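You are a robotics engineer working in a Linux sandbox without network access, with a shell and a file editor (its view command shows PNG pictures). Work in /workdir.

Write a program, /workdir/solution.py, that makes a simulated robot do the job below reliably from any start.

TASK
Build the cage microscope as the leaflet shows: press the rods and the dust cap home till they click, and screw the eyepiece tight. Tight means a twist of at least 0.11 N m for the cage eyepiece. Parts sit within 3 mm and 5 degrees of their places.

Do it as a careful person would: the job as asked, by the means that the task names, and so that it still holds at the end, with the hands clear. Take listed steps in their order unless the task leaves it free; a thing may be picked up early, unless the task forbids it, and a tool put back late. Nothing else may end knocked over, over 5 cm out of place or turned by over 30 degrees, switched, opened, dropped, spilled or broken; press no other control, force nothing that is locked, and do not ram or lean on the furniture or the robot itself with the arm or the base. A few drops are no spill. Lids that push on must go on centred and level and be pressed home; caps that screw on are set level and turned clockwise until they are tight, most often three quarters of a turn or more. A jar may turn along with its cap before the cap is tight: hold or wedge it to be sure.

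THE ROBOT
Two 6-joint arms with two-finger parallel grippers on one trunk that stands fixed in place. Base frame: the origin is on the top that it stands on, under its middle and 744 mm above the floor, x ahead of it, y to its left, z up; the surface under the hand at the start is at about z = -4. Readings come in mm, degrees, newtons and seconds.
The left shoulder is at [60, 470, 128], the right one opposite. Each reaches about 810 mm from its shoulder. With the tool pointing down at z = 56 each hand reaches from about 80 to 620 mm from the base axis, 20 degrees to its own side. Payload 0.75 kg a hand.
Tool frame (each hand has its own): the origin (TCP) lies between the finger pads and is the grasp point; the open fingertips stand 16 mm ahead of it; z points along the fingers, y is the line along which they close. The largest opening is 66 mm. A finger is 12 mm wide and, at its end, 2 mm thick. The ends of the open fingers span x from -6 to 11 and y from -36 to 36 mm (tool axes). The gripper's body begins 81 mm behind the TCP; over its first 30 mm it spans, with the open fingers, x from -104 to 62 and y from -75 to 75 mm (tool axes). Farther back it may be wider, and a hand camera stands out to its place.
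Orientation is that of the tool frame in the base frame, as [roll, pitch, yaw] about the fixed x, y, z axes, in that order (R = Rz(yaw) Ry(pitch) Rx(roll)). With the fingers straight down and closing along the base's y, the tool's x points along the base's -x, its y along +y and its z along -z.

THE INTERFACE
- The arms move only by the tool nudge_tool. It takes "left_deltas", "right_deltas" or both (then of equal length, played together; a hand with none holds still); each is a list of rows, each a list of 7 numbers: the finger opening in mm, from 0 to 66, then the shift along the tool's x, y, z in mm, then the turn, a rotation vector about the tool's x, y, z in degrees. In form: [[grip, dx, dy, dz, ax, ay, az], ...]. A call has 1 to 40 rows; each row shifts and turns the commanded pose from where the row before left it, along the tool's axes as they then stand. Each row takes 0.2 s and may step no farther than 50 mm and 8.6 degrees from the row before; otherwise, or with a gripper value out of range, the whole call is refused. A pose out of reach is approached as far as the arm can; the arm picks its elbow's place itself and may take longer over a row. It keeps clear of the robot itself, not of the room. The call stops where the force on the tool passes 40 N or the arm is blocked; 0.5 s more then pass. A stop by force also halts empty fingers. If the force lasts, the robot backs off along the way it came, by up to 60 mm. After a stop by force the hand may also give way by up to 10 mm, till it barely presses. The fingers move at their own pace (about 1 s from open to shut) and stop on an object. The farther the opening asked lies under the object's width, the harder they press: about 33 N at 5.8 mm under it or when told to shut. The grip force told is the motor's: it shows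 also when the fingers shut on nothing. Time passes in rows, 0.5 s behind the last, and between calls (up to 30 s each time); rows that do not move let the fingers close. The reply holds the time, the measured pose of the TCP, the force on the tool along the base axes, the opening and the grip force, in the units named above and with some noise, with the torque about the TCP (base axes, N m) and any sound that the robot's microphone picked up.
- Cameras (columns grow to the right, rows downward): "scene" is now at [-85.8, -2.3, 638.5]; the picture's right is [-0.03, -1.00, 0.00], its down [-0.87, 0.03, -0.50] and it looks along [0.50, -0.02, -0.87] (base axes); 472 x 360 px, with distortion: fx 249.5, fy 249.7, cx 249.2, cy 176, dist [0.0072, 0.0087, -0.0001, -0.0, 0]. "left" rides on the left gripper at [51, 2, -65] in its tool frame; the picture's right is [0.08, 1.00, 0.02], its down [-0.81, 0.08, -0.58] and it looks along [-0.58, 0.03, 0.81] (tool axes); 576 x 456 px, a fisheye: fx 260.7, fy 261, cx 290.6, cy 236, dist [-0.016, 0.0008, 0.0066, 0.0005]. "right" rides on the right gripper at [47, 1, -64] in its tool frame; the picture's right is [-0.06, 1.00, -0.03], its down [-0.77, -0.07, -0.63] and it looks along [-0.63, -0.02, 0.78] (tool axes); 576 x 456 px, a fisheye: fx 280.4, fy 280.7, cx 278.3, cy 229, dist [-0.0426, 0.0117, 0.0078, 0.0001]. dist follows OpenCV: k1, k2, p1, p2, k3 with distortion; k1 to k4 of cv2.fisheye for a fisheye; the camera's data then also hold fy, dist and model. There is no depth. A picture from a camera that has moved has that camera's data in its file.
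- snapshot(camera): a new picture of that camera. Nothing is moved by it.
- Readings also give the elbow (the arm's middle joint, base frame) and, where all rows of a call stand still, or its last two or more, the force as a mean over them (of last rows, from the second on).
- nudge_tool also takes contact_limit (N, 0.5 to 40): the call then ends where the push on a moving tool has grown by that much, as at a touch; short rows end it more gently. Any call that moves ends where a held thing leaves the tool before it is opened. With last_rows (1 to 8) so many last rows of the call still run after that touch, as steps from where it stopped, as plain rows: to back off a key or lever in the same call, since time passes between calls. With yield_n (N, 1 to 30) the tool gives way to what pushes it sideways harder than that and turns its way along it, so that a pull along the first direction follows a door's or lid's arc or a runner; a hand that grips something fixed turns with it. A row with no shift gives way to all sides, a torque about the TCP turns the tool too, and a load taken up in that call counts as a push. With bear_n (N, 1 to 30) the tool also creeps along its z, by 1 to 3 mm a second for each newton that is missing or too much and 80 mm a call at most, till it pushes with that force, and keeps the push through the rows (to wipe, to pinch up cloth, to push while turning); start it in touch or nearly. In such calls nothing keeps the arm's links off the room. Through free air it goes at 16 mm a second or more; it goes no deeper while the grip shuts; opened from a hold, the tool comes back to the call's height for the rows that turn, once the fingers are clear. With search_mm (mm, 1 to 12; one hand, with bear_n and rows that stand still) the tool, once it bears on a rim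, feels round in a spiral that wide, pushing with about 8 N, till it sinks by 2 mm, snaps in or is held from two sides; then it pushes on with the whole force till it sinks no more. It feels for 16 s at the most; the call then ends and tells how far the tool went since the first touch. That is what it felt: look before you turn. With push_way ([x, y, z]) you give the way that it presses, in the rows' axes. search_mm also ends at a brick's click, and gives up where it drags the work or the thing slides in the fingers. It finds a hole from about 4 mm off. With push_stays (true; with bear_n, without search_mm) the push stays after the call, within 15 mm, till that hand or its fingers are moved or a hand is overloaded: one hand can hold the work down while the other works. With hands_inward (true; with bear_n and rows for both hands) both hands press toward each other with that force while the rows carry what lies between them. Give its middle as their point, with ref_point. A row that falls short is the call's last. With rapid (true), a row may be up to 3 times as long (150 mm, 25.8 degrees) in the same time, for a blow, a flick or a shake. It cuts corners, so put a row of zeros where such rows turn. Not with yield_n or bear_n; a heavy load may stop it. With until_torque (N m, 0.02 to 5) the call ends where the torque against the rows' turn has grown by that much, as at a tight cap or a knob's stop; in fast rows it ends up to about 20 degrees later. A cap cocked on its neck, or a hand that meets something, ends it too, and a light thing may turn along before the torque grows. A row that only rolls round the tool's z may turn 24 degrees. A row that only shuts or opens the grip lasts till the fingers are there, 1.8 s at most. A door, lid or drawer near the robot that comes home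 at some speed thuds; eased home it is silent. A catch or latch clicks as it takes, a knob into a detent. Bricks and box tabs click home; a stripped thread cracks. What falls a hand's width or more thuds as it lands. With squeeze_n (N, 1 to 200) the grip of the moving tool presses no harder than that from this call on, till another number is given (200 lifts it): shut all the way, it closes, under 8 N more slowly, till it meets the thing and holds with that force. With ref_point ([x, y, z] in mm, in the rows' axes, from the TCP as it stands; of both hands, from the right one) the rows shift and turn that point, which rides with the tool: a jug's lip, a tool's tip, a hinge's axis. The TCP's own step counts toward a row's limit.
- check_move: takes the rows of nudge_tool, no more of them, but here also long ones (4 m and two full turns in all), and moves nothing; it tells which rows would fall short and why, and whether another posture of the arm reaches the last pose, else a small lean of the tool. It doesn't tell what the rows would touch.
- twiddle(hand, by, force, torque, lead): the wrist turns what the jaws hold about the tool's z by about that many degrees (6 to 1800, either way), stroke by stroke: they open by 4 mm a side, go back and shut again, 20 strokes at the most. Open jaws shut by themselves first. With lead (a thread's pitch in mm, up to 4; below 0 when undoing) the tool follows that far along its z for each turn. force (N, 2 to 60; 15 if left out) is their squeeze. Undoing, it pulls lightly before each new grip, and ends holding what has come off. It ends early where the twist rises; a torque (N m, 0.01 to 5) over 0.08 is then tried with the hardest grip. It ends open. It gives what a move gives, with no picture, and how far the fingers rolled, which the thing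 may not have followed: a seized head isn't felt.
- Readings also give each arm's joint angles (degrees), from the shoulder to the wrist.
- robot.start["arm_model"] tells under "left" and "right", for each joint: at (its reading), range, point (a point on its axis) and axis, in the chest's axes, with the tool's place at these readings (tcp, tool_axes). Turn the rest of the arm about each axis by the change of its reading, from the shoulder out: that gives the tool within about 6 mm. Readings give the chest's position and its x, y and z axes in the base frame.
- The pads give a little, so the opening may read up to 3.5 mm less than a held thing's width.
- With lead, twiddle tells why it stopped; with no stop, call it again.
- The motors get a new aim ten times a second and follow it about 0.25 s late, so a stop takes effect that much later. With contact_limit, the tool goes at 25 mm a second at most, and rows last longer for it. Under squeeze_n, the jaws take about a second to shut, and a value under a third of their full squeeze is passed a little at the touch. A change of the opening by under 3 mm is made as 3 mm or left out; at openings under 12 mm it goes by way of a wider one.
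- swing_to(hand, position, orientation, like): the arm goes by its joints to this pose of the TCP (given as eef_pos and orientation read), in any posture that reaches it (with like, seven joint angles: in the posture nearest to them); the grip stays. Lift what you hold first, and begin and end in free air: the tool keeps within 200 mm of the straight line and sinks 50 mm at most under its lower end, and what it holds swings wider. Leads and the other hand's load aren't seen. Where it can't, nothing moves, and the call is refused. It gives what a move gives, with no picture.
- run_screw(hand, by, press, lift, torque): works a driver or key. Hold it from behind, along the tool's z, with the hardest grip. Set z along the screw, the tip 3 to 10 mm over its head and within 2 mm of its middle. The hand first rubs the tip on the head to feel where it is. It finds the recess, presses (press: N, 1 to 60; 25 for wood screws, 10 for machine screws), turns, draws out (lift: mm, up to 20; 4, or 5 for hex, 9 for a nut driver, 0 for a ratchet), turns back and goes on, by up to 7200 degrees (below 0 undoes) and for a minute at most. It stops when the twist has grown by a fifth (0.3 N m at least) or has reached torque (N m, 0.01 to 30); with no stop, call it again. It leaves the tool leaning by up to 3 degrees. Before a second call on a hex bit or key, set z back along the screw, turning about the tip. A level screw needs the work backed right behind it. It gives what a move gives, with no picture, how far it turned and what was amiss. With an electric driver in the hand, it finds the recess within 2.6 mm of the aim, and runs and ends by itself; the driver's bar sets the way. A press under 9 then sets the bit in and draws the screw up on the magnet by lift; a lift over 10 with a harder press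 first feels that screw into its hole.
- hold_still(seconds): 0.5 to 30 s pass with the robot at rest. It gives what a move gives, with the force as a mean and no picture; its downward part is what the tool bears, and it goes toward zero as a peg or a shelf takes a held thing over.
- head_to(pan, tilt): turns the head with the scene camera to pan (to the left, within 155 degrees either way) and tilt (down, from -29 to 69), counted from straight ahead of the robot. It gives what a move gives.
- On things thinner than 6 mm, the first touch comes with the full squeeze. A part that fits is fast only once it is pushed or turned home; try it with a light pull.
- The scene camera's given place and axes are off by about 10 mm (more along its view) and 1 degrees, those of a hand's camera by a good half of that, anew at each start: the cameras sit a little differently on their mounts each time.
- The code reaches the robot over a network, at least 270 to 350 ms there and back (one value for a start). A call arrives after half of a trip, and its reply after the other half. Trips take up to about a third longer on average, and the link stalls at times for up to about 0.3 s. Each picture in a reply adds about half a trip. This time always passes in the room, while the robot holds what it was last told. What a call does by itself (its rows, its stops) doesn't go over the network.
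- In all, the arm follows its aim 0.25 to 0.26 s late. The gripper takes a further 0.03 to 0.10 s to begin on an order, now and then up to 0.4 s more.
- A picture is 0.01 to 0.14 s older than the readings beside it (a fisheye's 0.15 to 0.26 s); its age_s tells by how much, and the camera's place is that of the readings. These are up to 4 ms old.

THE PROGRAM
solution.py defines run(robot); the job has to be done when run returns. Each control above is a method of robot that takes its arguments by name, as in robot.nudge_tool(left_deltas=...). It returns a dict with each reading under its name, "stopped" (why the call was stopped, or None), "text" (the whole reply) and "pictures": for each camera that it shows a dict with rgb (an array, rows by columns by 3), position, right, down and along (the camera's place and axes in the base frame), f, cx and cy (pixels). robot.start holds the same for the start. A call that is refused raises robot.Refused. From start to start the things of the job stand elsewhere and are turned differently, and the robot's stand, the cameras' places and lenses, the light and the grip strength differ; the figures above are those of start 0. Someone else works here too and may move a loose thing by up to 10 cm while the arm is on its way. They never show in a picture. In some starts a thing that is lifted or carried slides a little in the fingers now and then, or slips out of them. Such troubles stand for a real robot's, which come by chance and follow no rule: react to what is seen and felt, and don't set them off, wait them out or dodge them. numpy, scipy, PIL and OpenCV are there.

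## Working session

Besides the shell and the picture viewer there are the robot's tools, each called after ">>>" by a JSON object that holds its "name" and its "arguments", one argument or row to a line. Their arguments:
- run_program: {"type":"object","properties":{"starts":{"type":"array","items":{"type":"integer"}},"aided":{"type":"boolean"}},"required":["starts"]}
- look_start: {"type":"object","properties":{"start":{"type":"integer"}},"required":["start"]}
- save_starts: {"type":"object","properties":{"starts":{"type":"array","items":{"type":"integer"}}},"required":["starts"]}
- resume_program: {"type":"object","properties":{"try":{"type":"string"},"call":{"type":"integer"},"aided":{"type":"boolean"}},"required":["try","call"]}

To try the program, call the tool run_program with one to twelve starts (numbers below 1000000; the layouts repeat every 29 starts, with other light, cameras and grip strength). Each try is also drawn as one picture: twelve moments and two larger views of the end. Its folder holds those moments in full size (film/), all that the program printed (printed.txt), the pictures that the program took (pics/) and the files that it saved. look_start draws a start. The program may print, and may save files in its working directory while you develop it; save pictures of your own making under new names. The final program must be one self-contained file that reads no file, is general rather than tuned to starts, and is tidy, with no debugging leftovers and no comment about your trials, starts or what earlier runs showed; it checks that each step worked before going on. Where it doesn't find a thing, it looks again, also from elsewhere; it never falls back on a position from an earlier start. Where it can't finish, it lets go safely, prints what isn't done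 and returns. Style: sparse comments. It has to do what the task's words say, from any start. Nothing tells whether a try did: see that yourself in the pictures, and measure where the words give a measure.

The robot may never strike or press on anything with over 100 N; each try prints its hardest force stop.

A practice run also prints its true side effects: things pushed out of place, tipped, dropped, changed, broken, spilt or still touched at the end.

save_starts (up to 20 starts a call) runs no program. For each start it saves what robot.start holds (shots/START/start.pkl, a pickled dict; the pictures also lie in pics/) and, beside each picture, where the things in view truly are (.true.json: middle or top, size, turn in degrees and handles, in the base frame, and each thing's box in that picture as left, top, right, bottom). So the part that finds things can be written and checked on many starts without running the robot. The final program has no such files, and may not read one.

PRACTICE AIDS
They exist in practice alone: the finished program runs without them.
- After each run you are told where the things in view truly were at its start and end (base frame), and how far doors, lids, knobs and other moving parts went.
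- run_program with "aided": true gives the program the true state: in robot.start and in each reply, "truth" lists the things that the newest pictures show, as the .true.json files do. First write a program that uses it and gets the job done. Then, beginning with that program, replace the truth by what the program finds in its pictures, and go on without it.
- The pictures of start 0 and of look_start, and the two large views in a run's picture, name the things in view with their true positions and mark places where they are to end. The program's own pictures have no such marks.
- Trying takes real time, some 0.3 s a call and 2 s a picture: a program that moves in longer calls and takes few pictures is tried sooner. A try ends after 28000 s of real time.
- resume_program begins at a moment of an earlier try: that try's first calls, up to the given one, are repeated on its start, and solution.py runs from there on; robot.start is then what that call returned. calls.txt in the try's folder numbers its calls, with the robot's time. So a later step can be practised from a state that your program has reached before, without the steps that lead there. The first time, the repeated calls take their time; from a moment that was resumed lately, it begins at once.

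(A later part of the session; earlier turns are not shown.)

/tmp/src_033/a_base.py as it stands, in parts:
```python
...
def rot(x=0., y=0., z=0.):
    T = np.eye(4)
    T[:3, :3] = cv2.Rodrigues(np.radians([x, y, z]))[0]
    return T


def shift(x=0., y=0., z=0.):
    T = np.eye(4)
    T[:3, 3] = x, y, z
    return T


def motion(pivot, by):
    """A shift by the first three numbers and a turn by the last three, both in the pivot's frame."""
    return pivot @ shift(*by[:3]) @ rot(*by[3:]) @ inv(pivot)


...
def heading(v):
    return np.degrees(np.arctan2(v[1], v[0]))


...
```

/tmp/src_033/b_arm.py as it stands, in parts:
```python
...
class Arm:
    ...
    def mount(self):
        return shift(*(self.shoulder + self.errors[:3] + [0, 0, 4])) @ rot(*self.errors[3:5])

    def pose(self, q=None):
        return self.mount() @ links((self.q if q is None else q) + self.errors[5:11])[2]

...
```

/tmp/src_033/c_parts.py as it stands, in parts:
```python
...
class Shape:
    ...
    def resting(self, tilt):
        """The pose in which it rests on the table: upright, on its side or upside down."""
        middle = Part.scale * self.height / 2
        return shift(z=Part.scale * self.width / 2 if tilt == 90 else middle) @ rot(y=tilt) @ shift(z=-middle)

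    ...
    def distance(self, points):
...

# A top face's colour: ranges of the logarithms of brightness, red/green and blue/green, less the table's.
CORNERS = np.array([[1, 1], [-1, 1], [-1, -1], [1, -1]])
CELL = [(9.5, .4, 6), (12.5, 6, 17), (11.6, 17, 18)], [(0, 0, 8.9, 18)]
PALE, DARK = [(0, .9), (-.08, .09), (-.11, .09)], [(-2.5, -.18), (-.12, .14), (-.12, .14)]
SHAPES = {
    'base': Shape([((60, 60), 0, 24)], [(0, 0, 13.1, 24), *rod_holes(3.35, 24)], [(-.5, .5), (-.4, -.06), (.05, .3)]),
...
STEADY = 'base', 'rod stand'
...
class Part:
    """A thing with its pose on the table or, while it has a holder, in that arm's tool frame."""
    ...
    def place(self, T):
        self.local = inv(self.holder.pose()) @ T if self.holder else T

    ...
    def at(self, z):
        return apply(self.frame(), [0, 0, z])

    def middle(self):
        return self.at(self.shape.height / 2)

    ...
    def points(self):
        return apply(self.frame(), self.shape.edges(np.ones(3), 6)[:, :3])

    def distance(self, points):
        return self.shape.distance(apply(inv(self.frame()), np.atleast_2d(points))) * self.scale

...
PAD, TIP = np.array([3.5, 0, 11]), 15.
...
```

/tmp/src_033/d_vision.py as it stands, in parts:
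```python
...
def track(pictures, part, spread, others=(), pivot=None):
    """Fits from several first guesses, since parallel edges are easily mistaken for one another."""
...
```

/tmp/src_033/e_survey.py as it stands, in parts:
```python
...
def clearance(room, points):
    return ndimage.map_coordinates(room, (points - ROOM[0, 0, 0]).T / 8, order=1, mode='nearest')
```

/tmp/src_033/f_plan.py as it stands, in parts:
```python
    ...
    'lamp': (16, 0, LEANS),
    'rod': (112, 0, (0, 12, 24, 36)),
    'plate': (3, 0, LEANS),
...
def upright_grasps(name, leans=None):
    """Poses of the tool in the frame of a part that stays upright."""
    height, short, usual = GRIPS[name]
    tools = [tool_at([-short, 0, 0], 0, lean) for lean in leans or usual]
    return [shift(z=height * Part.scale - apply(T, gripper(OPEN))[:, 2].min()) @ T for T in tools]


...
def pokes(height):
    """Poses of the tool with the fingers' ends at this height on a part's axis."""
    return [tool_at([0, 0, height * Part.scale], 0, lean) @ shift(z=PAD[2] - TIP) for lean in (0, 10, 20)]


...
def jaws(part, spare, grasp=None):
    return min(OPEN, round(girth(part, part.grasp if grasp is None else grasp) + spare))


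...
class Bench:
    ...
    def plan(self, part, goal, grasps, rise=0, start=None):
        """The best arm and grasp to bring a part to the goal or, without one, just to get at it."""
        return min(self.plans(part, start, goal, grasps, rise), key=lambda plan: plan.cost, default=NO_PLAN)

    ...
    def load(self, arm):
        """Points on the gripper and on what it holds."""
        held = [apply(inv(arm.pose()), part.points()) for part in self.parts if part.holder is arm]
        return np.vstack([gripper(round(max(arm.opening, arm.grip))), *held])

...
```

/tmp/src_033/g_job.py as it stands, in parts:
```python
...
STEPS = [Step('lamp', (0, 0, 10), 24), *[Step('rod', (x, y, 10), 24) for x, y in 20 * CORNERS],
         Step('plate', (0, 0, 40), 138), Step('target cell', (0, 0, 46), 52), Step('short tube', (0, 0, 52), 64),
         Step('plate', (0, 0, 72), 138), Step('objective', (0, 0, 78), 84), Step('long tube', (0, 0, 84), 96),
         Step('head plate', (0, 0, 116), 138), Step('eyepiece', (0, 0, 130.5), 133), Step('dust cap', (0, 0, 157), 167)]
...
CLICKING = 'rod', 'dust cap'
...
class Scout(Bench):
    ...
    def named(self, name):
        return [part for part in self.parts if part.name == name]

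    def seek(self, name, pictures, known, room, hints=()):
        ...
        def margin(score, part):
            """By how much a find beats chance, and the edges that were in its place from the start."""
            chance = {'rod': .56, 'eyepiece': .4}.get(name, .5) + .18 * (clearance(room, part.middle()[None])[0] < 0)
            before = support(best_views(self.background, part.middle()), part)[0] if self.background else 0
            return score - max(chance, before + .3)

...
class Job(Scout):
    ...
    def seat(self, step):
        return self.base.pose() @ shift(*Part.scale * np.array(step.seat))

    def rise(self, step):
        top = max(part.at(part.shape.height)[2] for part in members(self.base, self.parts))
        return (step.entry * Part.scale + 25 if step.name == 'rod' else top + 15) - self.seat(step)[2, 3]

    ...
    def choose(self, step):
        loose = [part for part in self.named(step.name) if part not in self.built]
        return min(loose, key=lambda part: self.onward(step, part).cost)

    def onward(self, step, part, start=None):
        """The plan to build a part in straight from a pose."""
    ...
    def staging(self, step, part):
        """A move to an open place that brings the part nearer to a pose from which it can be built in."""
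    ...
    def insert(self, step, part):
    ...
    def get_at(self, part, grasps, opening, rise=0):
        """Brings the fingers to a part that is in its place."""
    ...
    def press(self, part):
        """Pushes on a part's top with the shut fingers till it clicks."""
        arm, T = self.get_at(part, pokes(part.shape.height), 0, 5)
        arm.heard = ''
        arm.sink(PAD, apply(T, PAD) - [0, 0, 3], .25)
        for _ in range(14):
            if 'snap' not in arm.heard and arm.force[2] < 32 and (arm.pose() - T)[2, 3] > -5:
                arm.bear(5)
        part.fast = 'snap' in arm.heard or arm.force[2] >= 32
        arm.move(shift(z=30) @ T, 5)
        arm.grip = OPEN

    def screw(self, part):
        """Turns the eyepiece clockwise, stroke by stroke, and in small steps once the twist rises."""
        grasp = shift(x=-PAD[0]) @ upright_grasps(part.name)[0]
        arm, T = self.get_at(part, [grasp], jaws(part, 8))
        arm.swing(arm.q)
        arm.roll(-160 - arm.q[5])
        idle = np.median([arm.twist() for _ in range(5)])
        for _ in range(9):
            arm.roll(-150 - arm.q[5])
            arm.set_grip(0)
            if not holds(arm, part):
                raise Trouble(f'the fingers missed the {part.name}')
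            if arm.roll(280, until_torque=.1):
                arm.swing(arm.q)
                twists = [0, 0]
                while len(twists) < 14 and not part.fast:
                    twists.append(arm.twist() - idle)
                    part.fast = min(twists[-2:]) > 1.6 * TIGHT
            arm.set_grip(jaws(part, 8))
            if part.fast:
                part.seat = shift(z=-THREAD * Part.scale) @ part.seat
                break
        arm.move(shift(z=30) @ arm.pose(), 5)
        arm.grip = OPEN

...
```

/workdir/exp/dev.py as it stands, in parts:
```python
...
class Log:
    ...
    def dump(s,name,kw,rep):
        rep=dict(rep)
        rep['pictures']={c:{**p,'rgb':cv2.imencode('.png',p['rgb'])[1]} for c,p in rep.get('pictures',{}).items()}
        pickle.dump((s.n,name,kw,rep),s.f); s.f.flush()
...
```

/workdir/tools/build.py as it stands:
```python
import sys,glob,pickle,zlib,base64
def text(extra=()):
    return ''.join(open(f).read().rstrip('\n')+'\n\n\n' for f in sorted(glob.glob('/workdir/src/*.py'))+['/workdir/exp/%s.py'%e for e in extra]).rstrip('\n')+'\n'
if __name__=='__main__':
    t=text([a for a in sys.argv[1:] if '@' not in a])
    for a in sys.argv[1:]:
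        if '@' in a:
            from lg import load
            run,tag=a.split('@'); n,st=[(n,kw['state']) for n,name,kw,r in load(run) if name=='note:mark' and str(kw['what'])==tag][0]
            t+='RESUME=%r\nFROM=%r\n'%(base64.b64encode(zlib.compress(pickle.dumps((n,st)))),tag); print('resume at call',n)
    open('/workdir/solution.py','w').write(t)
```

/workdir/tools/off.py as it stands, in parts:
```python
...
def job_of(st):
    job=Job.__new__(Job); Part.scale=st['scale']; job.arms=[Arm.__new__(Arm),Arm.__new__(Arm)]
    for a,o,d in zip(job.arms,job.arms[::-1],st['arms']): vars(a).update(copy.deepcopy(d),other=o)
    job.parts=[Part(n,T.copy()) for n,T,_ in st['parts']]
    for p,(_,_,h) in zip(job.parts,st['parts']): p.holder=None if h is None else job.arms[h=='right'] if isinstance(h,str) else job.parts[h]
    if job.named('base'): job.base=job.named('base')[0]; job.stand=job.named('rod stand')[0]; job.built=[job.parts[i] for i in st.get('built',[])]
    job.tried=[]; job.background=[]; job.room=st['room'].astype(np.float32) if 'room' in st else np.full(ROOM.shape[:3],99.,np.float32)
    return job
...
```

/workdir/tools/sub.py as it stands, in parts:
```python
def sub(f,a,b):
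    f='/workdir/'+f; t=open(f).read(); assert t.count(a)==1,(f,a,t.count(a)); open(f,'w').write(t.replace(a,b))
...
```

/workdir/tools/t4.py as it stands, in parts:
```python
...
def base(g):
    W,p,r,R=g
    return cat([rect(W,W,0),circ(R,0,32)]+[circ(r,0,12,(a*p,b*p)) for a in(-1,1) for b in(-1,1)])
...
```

View /workdir/runs/033_start41/film.png

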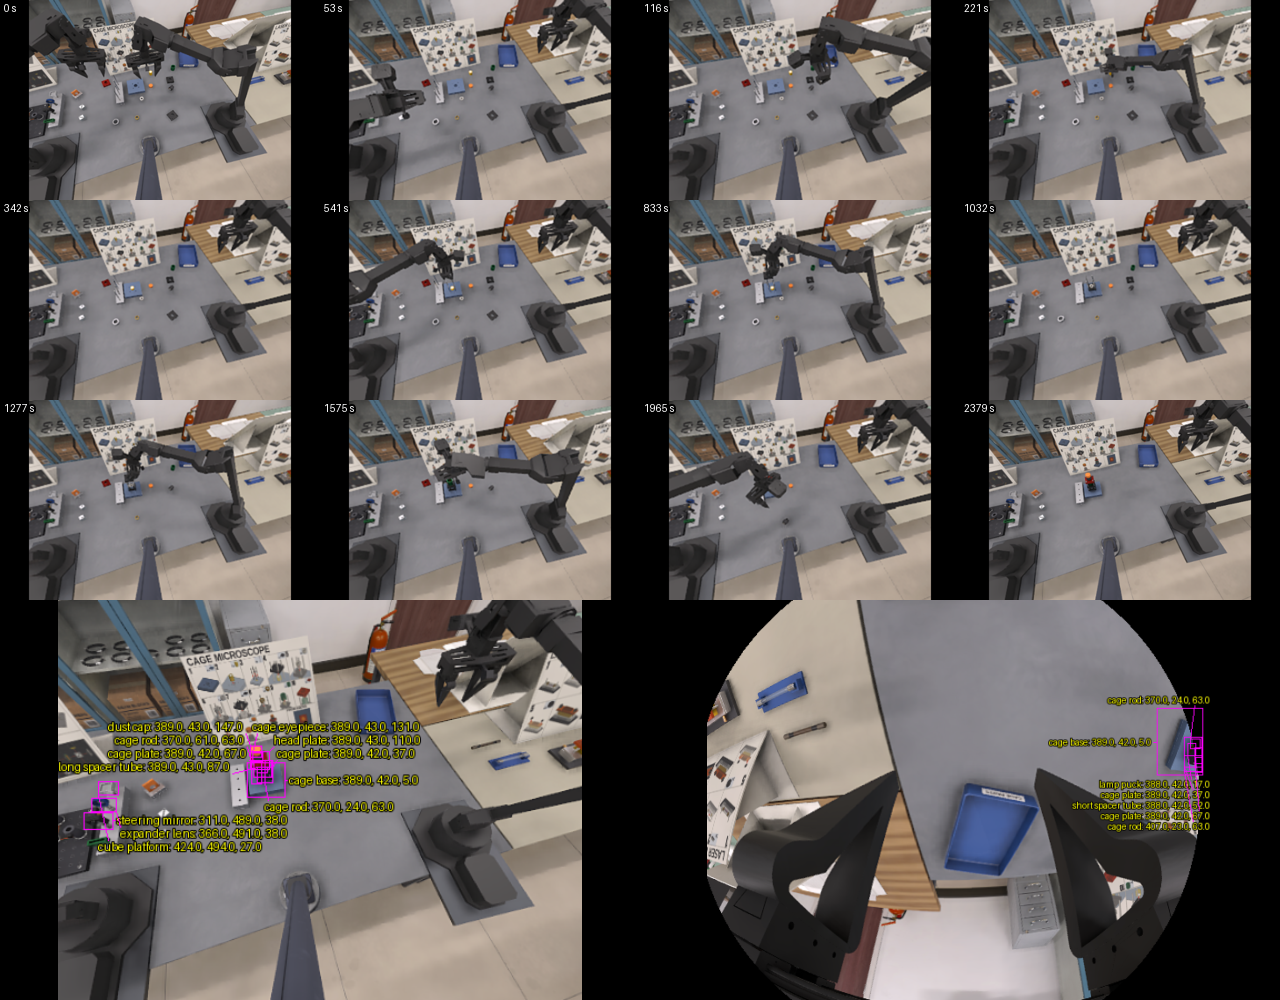

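```bash
cd /workdir/tools && cat h4.py; python3 - <<'E'
from off import *
import glob,re
seen={}
for run in sorted(glob.glob('/workdir/runs/03[03]_*')+glob.glob('/workdir/runs/028_*')):
    lay=int(run.split('start')[1])%29
    st=[kw['state'] for n,nm,kw,r in load(run) if nm=='note:mark'][0]; seen[lay]=st
pickle.dump(seen,open('/tmp/layouts.pkl','wb'))
for lay,st in sorted(seen.items()):
    j=job_of(st); d=[norm((j.base.middle()-a.mount()[:3,3])[:2]) for a in j.arms]
    L=[p for p in j.parts if not p.holder]
    gap=min((p.distance(q.points()).min(),p.name,q.name) for p in L for q in L if p is not q)
    far=max((min(norm((p.middle()-a.mount()[:3,3])[:2]) for a in j.arms),p.name) for p in L)
    near=min((min(norm((p.middle()-a.mount()[:3,3])[:2]) for a in j.arms),p.name) for p in L)
    print(lay,j.base.middle()[:2].round(),round(heading(j.base.pose()[:,0]))%90,np.round(d),'s',round(Part.scale,2),'gap',round(gap[0]),gap[1:],'far',round(far[0]),far[1],'near',round(near[0]),near[1])
E
```

```text
# planner dry run from the stock mark: h4.py RUN...
from off import *
for run in sys.argv[1:]:
    st=[kw['state'] for m,nm,kw,r in load(run) if nm=='note:mark' and str(kw['what'])=='0'][0]; job=job_of(st); out=[]; t=time.time()
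    for step in STEPS:
        part=job.choose(step); plan=job.onward(step,part); s=f'{plan.cost:.0f}'
        if plan.cost>12:
            d=job.staging(step,part); s+=f'/{d.cost:.0f}'
        out.append(step.name[:3]+' '+s)
        part.holder=job.base; part.local=shift(*Part.scale*np.array(step.seat)); job.built.append(part)
    print(run[-7:],*out,round(time.time()-t),flush=True)
0 [297. -15.] 79 [538. 514.] s 1.03 gap 28 ('base', 'objective') far 605 short tube near 217 plate
1 [302. -52.] 14 [577. 484.] s 1.02 gap 16 ('short tube', 'base') far 484 base near 259 dust cap
2 [278.  18.] 88 [501. 534.] s 1.02 gap 15 ('short tube', 'plate') far 546 plate near 289 eyepiece
3 [ 277. -129.] 0 [637. 404.] s 1.04 gap 16 ('plate', 'rod stand') far 552 plate near 212 head plate
4 [209. -36.] 50 [525. 457.] s 1.02 gap 15 ('short tube', 'base') far 603 target cell near 187 objective
5 [ 435. -147.] 7 [721. 495.] s 0.96 gap 23 ('base', 'plate') far 533 rod stand near 217 dust cap
6 [ 209. -117.] 17 [606. 384.] s 0.93 gap 21 ('short tube', 'plate') far 599 dust cap near 291 lamp
7 [290.  15.] 8 [510. 536.] s 0.94 gap 16 ('target cell', 'dust cap') far 592 plate near 322 dust cap
8 [ 427. -215.] 15 [778. 448.] s 1.0 gap 20 ('base', 'head plate') far 575 lamp near 197 eyepiece
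9 [302.  40.] 6 [494. 565.] s 1.04 gap 19 ('lamp', 'base') far 529 short tube near 197 dust cap
10 [337. -69.] 41 [606. 487.] s 1.02 gap 23 ('rod stand', 'base') far 514 rod stand near 201 plate
11 [249. -28.] 26 [530. 478.] s 1.06 gap 27 ('plate', 'base') far 570 head plate near 283 plate
12 [411.  19.] 89 [571. 600.] s 0.93 gap 32 ('rod stand', 'base') far 576 lamp near 312 plate
13 [317.  -2.] 9 [536. 532.] s 0.99 gap 20 ('long tube', 'rod stand') far 568 plate near 308 lamp
14 [319.  52.] 89 [492. 584.] s 1.03 gap 20 ('base', 'plate') far 640 dust cap near 313 short tube
15 [152. -35.] 8 [513. 445.] s 1.07 gap 21 ('plate', 'long tube') far 607 lamp near 283 target cell
16 [ 344. -208.] 79 [735. 387.] s 0.99 gap 34 ('plate', 'eyepiece') far 625 target cell near 143 head plate
17 [345. -57.] 8 [599. 501.] s 1.0 gap 20 ('base', 'plate') far 604 plate near 184 head plate
18 [269. 111.] 6 [415. 616.] s 0.96 gap 26 ('lamp', 'base') far 559 plate near 254 head plate
19 [ 292. -172.] 68 [684. 380.] s 0.95 gap 36 ('lamp', 'rod stand') far 556 rod stand near 169 plate
20 [308. -67.] 78 [592. 474.] s 1.05 gap 31 ('rod stand', 'base') far 599 head plate near 229 short tube
21 [312.  12.] 15 [524. 546.] s 0.96 gap 32 ('lamp', 'head plate') far 565 eyepiece near 222 lamp
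22 [275. -12.] 8 [527. 505.] s 0.96 gap 38 ('lamp', 'plate') far 600 dust cap near 197 plate
23 [263. -55.] 80 [563. 463.] s 0.98 gap 23 ('dust cap', 'rod stand') far 547 dust cap near 214 plate
24 [280.  -4.] 87 [522. 516.] s 0.96 gap 18 ('base', 'short tube') far 517 short tube near 293 plate
25 [244. -33.] 17 [537. 475.] s 1.0 gap 22 ('head plate', 'plate') far 574 plate near 225 plate
26 [322.   0.] 81 [538. 538.] s 1.0 gap 18 ('rod stand', 'plate') far 618 long tube near 259 dust cap
27 [294.  57.] 7 [474. 576.] s 1.07 gap 22 ('rod stand', 'base') far 566 plate near 268 eyepiece
28 [469. 360.] 5 [424. 923.] s 1.04 gap 19 ('long tube', 'eyepiece') far 571 long tube near 244 objective
```

```bash
cd /workdir/tools && cat > j5.py <<'E'
# planner dry runs on made-up layouts: j5.py seed0 seed1
from off import *
LAY=pickle.load(open('/tmp/layouts.pkl','rb'))
PLACES=np.array([p.middle()[:2] for st in LAY.values() for p in job_of(st).parts if p.name not in('rod',*STEADY)])
def made_up(seed):
    r=np.random.default_rng(seed); job=job_of(LAY[seed%29]); done=[]
    def free(p,gap): return clearance(job.room,p.points()).min()>8 and all(q.distance(p.points()).min()>gap for q in done) and min(norm((p.middle()-a.shoulder)[:2]) for a in job.arms)>140
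    for p in (job.base,job.stand):
        T=p.local
        for k in range(300):
            p.local=motion(shift(*T[:3,3]),[*r.normal(0,30,2),0,0,0,r.normal(0,15)])@T
            if free(p,15): break
        done.append(p)
    for p in job.parts:
        if p in done or p.holder: continue
        for k in range(1000):
            p.local=shift(*PLACES[r.integers(len(PLACES))]+r.normal(0,25,2))@rot(z=r.uniform(0,360))@p.shape.resting(90*(p.name=='eyepiece'))
            if free(p,12) and p.middle()[0]<545: break
        done.append(p)
    job.site=job.base.middle(); return job
if __name__=='__main__':
  for seed in range(int(sys.argv[1]),int(sys.argv[2])):
    job=made_up(seed); out=[]; t=time.time()
    dist=lambda p:round(min(norm((p.middle()-a.mount()[:3,3])[:2]) for a in job.arms)); d0=dist(job.base)
    for step in STEPS:
        part=job.choose(step); plan=job.onward(step,part); s=f'{plan.cost:.0f}'
        if plan.cost>12:
            d=job.staging(step,part); s+=f'/{d.cost:.0f}'
            if min(d.cost,plan.cost)>20: s+=f'({dist(part)})'
            out.append(step.name+' '+s)
        part.holder=job.base; part.local=shift(*Part.scale*np.array(step.seat)); job.built.append(part)
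        if step.name=='lamp' and d0>541:
            a=min(job.arms,key=lambda a:norm((job.base.middle()-a.shoulder)[:2])); v=(a.shoulder-job.base.middle())[:2]; job.base.local=shift(*v/norm(v)*min(42,d0-520))@job.base.local
        if step.name=='eyepiece' and job.plan(part,None,[shift(x=-PAD[0])@upright_grasps(part.name)[0]]).cost>20: out.append('SCREW')
        if step.name in CLICKING and job.plan(part,None,pokes(part.shape.height)).cost>20: out.append('PRESS '+step.name)
    print(seed,'base',d0,*out,'t',round(time.time()-t),flush=True)
E
nohup python3 j5.py 0 58 > /tmp/j5a.txt 2>&1 &
nohup python3 j5.py 58 116 > /tmp/j5b.txt 2>&1 &
sleep 2; cd /workdir; awk 'length>120{print FILENAME":"FNR": "length": "$0}' src/*.py; python3 - <<'E'
import re,sys
sys.path.insert(0,'/workdir/tools'); import build,ast
t=build.text(); tree=ast.parse(t); names=set()
for n in ast.walk(tree):
    if isinstance(n,(ast.FunctionDef,ast.ClassDef)): names.add(n.name)
    if isinstance(n,ast.Name) and isinstance(n.ctx,ast.Store): names.add(n.id)
    if isinstance(n,ast.Attribute) and isinstance(n.ctx,ast.Store): names.add(n.attr)
print([n for n in names if len(re.findall(r'\b'+n+r'\b',t))<2])
for f in ast.walk(tree):
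    if isinstance(f,ast.FunctionDef):
        st={n.id for n in ast.walk(f) if isinstance(n,ast.Name) and isinstance(n.ctx,ast.Store)}|{a.arg for a in f.args.args}
        ld={n.id for n in ast.walk(f) if isinstance(n,ast.Name) and isinstance(n.ctx,ast.Load)}
        if st-ld-{'_','self'}: print(f.name,st-ld-{'_','self'})
E
```

```text
src/g_job.py:189: 125:         return self.plan(part, self.seat(step), grasps, self.rise(step) + 70 * (rod and part.holder not in self.arms), start)
src/g_job.py:260: 122:             if track([picture], self.base, [1.2, 1.2, .7, .2, .2, .7], self.parts, shift(*self.base.at(step.entry))) < .4:
[]
edges {'eye'}
hides {'eye'}
screw {'T'}
```

```bash
cd /workdir/tools && cat > /tmp/ed.py <<'E'
from sub import *
sub('src/c_parts.py','''# A top face's colour: ranges of the logarithms of brightness, red/green and blue/green, less the table's.
CORNERS = np.array([[1, 1], [-1, 1], [-1, -1], [1, -1]])
CELL = [(9.5, .4, 6), (12.5, 6, 17), (11.6, 17, 18)], [(0, 0, 8.9, 18)]
''','''CORNERS = np.array([[1, 1], [-1, 1], [-1, -1], [1, -1]])
CELL = [(9.5, .4, 6), (12.5, 6, 17), (11.6, 17, 18)], [(0, 0, 8.9, 18)]
# A top face's colour: ranges of the logarithms of brightness, red/green and blue/green, less the table's.
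''')
sub('src/g_job.py','''and the edges that were in its place from the start."""''','''and the edges that the first survey showed in its place."""''')
sub('src/g_job.py','''        return self.plan(part, self.seat(step), grasps, self.rise(step) + 70 * (rod and part.holder not in self.arms), start)
''','''        headroom = self.rise(step) + 70 * (rod and part.holder not in self.arms)
        return self.plan(part, self.seat(step), grasps, headroom, start)
''')
sub('src/g_job.py','''            if track([picture], self.base, [1.2, 1.2, .7, .2, .2, .7], self.parts, shift(*self.base.at(step.entry))) < .4:
''','''            pivot = shift(*self.base.at(step.entry))
            if track([picture], self.base, [1.2, 1.2, .7, .2, .2, .7], self.parts, pivot) < .4:
''')
sub('src/g_job.py','''        arm, T = self.get_at(part, [grasp], jaws(part, 8))''','''        arm, _ = self.get_at(part, [grasp], jaws(part, 8))''')
sub('src/g_job.py','''        """Pushes on a part's top with the shut fingers till it clicks."""''','''        """Pushes on a part's top with the shut fingers till it clicks, or proves to be home already."""''')
sub('src/g_job.py','''        part.fast = 'snap' in arm.heard or arm.force[2] >= 32
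''','''        part.fast = 'snap' in arm.heard or arm.force[2] >= 32 and (arm.pose() - T)[2, 3] < 1
''')
E
python3 - < /tmp/ed.py; sleep 420; cat /tmp/j5a.txt /tmp/j5b.txt
```

```text
0 base 512 t 25
1 base 511 t 30
2 base 517 objective 13/11 eyepiece 15/9 t 51
3 base 384 objective 15/11 head plate inf/6 t 33
4 base 446 eyepiece 14/6 t 51
5 base 451 plate inf/9 t 18
6 base 445 t 25
7 base 502 t 21
8 base 382 eyepiece inf/4 t 28
9 base 476 t 21
10 base 451 short tube 12/11 eyepiece 15/8 t 43
11 base 492 eyepiece 16/10 t 37
12 base 546 t 23
58 base 509 t 23
59 base 514 eyepiece inf/7 t 41
60 base 498 t 30
61 base 369 t 21
62 base 405 head plate 15/12 t 23
63 base 558 target cell 13/10 head plate inf/7 t 32
64 base 373 t 20
65 base 490 t 25
66 base 452 t 21
67 base 485 t 20
68 base 541 t 17
69 base 496 t 21
70 base 574 t 15
71 base 523 t 19
72 base 478 t 19
73 base 457 t 21
74 base 396 eyepiece 26/14 t 31
75 base 493 t 24
```

```bash
cd /workdir; pgrep -af j5.py; cat /tmp/j5a.txt /tmp/j5b.txt | awk 'NF>5'; wc -l /tmp/j5?.txt; diff -r /tmp/src_033 src | head -60; ls runs | tail -3
```

```text
2 base 517 objective 13/11 eyepiece 15/9 t 51
3 base 384 objective 15/11 head plate inf/6 t 33
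4 base 446 eyepiece 14/6 t 51
5 base 451 plate inf/9 t 18
8 base 382 eyepiece inf/4 t 28
10 base 451 short tube 12/11 eyepiece 15/8 t 43
11 base 492 eyepiece 16/10 t 37
13 base 487 rod inf/inf(367) rod inf/inf(325) short tube 22/11 eyepiece 15/8 t 112
59 base 514 eyepiece inf/7 t 41
62 base 405 head plate 15/12 t 23
63 base 558 target cell 13/10 head plate inf/7 t 32
74 base 396 eyepiece 26/14 t 31
78 base 474 long tube inf/7 t 37
 15 /tmp/j5a.txt
 22 /tmp/j5b.txt
 37 total
diff -r /tmp/src_033/c_parts.py src/c_parts.py
75d74
< # A top face's colour: ranges of the logarithms of brightness, red/green and blue/green, less the table's.
77a77
> # A top face's colour: ranges of the logarithms of brightness, red/green and blue/green, less the table's.
diff -r /tmp/src_033/g_job.py src/g_job.py
56c56
<             """By how much a find beats chance, and the edges that were in its place from the start."""
---
>             """By how much a find beats chance, and the edges that the first survey showed in its place."""
189c189,190
<         return self.plan(part, self.seat(step), grasps, self.rise(step) + 70 * (rod and part.holder not in self.arms), start)
---
>         headroom = self.rise(step) + 70 * (rod and part.holder not in self.arms)
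>         return self.plan(part, self.seat(step), grasps, headroom, start)
260c261,262
<             if track([picture], self.base, [1.2, 1.2, .7, .2, .2, .7], self.parts, shift(*self.base.at(step.entry))) < .4:
---
>             pivot = shift(*self.base.at(step.entry))
>             if track([picture], self.base, [1.2, 1.2, .7, .2, .2, .7], self.parts, pivot) < .4:
336c338
<         """Pushes on a part's top with the shut fingers till it clicks."""
---
>         """Pushes on a part's top with the shut fingers till it clicks, or proves to be home already."""
343c345
<         part.fast = 'snap' in arm.heard or arm.force[2] >= 32
---
>         part.fast = 'snap' in arm.heard or arm.force[2] >= 32 and (arm.pose() - T)[2, 3] < 1
350c352
<         arm, T = self.get_at(part, [grasp], jaws(part, 8))
---
>         arm, _ = self.get_at(part, [grasp], jaws(part, 8))
033_start84
033_start86
033_start94
```

```bash
cd /workdir/tools; python3 - <<'E'
from j5 import *
job=made_up(13)
for p in job.parts: print(p.name,p.middle().round(),[round(norm((p.middle()-a.mount()[:3,3])[:2])) for a in job.arms])
for step in STEPS[1:5]:
    print(job.seat(step)[:3,3].round(),[round(norm((job.seat(step)[:3,3]-a.mount()[:3,3])[:2])) for a in job.arms],[round(job.onward(step,r).cost,1) for r in job.named('rod')])
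E
```

```text
dust cap [ 166. -331.    7.] [806, 173]
base [371. -94.  12.] [643, 487]
short tube [461.  -1.  10.] [617, 616]
head plate [  91. -175.    8.] [644, 295]
target cell [387. 283.   9.] [375, 820]
long tube [401.  42.  16.] [546, 613]
objective [267. -26.   9.] [535, 488]
lamp [ 319. -503.   14.] [1005, 261]
plate [386. 122.   6.] [475, 674]
plate [ 398. -238.    6.] [783, 409]
rod stand [371. 233.  14.] [390, 767]
eyepiece [ 128. -248.   15.] [720, 230]
rod [434. 211.  69.] [455, 775]
rod [392. 228.  68.] [410, 772]
rod [347. 240.  68.] [367, 764]
rod [308. 259.  68.] [325, 768]
[382. -68.  10.] [626, 513] [np.float64(1.2), np.float64(1.2), np.float64(1.3), np.float64(1.3)]
[345. -84.  10.] [621, 479] [np.float64(1.2), np.float64(1.2), np.float64(1.3), np.float64(1.3)]
[ 361. -120.   10.] [661, 460] [np.float64(inf), np.float64(inf), np.float64(inf), np.float64(inf)]
[ 397. -105.   10.] [665, 496] [np.float64(inf), np.float64(inf), np.float64(inf), np.float64(inf)]
```

```bash
cd /workdir/tools; cat > /tmp/ed.py <<'E'
from sub import *
sub('src/f_plan.py',"(112, 0, (0, 12, 24, 36))","(112, 0, (0, 12, 24, 36, 46, 56))")
E
python3 - < /tmp/ed.py; python3 - <<'E'
from j5 import *
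lean=lambda g: None if g is None else round(np.degrees(np.arctan2(g[0,2],-g[2,2])))
def go(job,tag):
    out=[]
    for step in STEPS[:5]:
        part=job.choose(step); plan=job.onward(step,part); out.append((round(float(plan.cost),1),lean(plan.grasp)))
        part.holder=job.base; part.local=shift(*Part.scale*np.array(step.seat)); job.built.append(part)
    print(tag,job.base.middle()[:2].round(),job.stand.middle()[:2].round(),out[1:],flush=True)
go(made_up(13),'m13')
for k,st in sorted(LAY.items()): go(job_of(st),k)
E
```

```text
m13 [371. -94.] [371. 233.] [(1.2, 36), (1.2, 36), (2.6, 46), (2.6, 46)]
0 [297. -15.] [260. 167.] [(0.2, 0), (0.5, 12), (0.8, 24), (0.5, 12)]
1 [302. -52.] [171. 114.] [(0.7, 24), (0.5, 12), (0.9, 24), (1.2, 24)]
2 [278.  18.] [298. 171.] [(0.1, 0), (0.2, 0), (0.5, 12), (0.2, 0)]
3 [ 277. -129.] [332.  92.] [(1.0, 24), (1.1, 24), (1.1, 24), (1.1, 24)]
4 [209. -36.] [302. 127.] [(0.1, 0), (0.5, 0), (0.5, 12), (0.5, 12)]
5 [ 435. -147.] [347.  20.] [(0.5, 12), (0.5, 12), (0.6, 12), (0.8, 24)]
6 [ 209. -117.] [334.  39.] [(0.4, 0), (0.6, 12), (0.8, 12), (0.8, 24)]
7 [290.  15.] [299. 152.] [(0.1, 0), (0.1, 0), (0.2, 0), (0.5, 12)]
8 [ 427. -215.] [321. -15.] [(0.2, 0), (0.2, 0), (0.2, 0), (0.5, 0)]
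9 [302.  40.] [342. 167.] [(0.1, 0), (0.1, 0), (0.2, 0), (0.4, 12)]
10 [337. -69.] [369.  59.] [(0.7, 24), (0.8, 24), (0.9, 24), (1.5, 36)]
11 [249. -28.] [260. 138.] [(0.2, 0), (0.2, 0), (0.8, 24), (0.5, 12)]
12 [411.  19.] [379. 130.] [(0.4, 12), (0.8, 24), (0.9, 24), (0.8, 24)]
13 [317.  -2.] [369. 194.] [(0.4, 12), (0.2, 0), (0.5, 12), (0.9, 24)]
14 [319.  52.] [311. 195.] [(0.1, 0), (0.2, 0), (0.5, 12), (0.2, 0)]
15 [152. -35.] [404. 126.] [(0.1, 0), (0.7, 0), (0.9, 24), (0.6, 12)]
16 [ 344. -208.] [240. -65.] [(0.1, 0), (0.1, 0), (0.1, 0), (0.2, 0)]
17 [345. -57.] [292.  66.] [(0.4, 12), (0.5, 12), (0.8, 24), (0.8, 24)]
18 [269. 111.] [300. 260.] [(0.1, 0), (0.2, 0), (0.3, 0), (0.4, 0)]
19 [ 292. -172.] [360.   5.] [(0.2, 0), (0.5, 0), (0.6, 12), (0.9, 24)]
20 [308. -67.] [243.  68.] [(0.5, 12), (0.5, 12), (0.6, 12), (0.6, 12)]
21 [312.  12.] [350. 170.] [(0.2, 0), (0.2, 0), (0.4, 12), (0.5, 12)]
22 [275. -12.] [228. 152.] [(0.2, 0), (0.2, 0), (0.5, 12), (0.5, 12)]
23 [263. -55.] [289.  59.] [(0.4, 12), (0.6, 12), (0.7, 12), (0.5, 12)]
Still running in the background as job /tmp/bash_jobs.1000/6d175f2f6195 (pid 32169).
```

```bash
while pgrep -f j5.py >/dev/null; do sleep 10; [ $SECONDS -gt 560 ] && break; done; wc -l /tmp/j5?.txt; cat /tmp/bash_jobs.1000/6d175f2f6195/stdout | tail -5
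```

```text
  26 /tmp/j5a.txt
  31 /tmp/j5b.txt
  57 total
20 [308. -67.] [243.  68.] [(0.5, 12), (0.5, 12), (0.6, 12), (0.6, 12)]
21 [312.  12.] [350. 170.] [(0.2, 0), (0.2, 0), (0.4, 12), (0.5, 12)]
22 [275. -12.] [228. 152.] [(0.2, 0), (0.2, 0), (0.5, 12), (0.5, 12)]
23 [263. -55.] [289.  59.] [(0.4, 12), (0.6, 12), (0.7, 12), (0.5, 12)]
24 [280.  -4.] [320. 143.] [(0.1, 0), (0.4, 12), (0.5, 12), (0.2, 0)]
```

```bash
for i in $(seq 56); do [ $(cat /tmp/j5?.txt | wc -l) -ge 116 ] && break; sleep 10; done; wc -l /tmp/j5?.txt; cat /tmp/j5a.txt /tmp/j5b.txt | grep -E "\(|SCREW|PRESS|Error"
```

```text
  42 /tmp/j5a.txt
  48 /tmp/j5b.txt
  90 total
13 base 487 rod inf/inf(367) rod inf/inf(325) short tube 22/11 eyepiece 15/8 t 112
```

```bash
for i in $(seq 56); do [ $(cat /tmp/j5?.txt | wc -l) -ge 116 ] && break; sleep 10; done; wc -l /tmp/j5?.txt; cat /tmp/j5a.txt /tmp/j5b.txt | grep -E "\(|SCREW|PRESS|Error"; pgrep -af "python3.13 j5.py"
```

```text
  58 /tmp/j5a.txt
  58 /tmp/j5b.txt
 116 total
13 base 487 rod inf/inf(367) rod inf/inf(325) short tube 22/11 eyepiece 15/8 t 112
```

```bash
cd /workdir; python3 tools/build.py; wc solution.py; awk 'length>120' solution.py; python3 -c "import solution; print(solution.run)"; rm -rf /tmp/src_034; cp -r src /tmp/src_034; md5sum solution.py
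```

```text
 1637  9858 79366 solution.py
<function run at 0x7f8034576160>
69dff2632b3b89251e902753062ff0f1  solution.py
```

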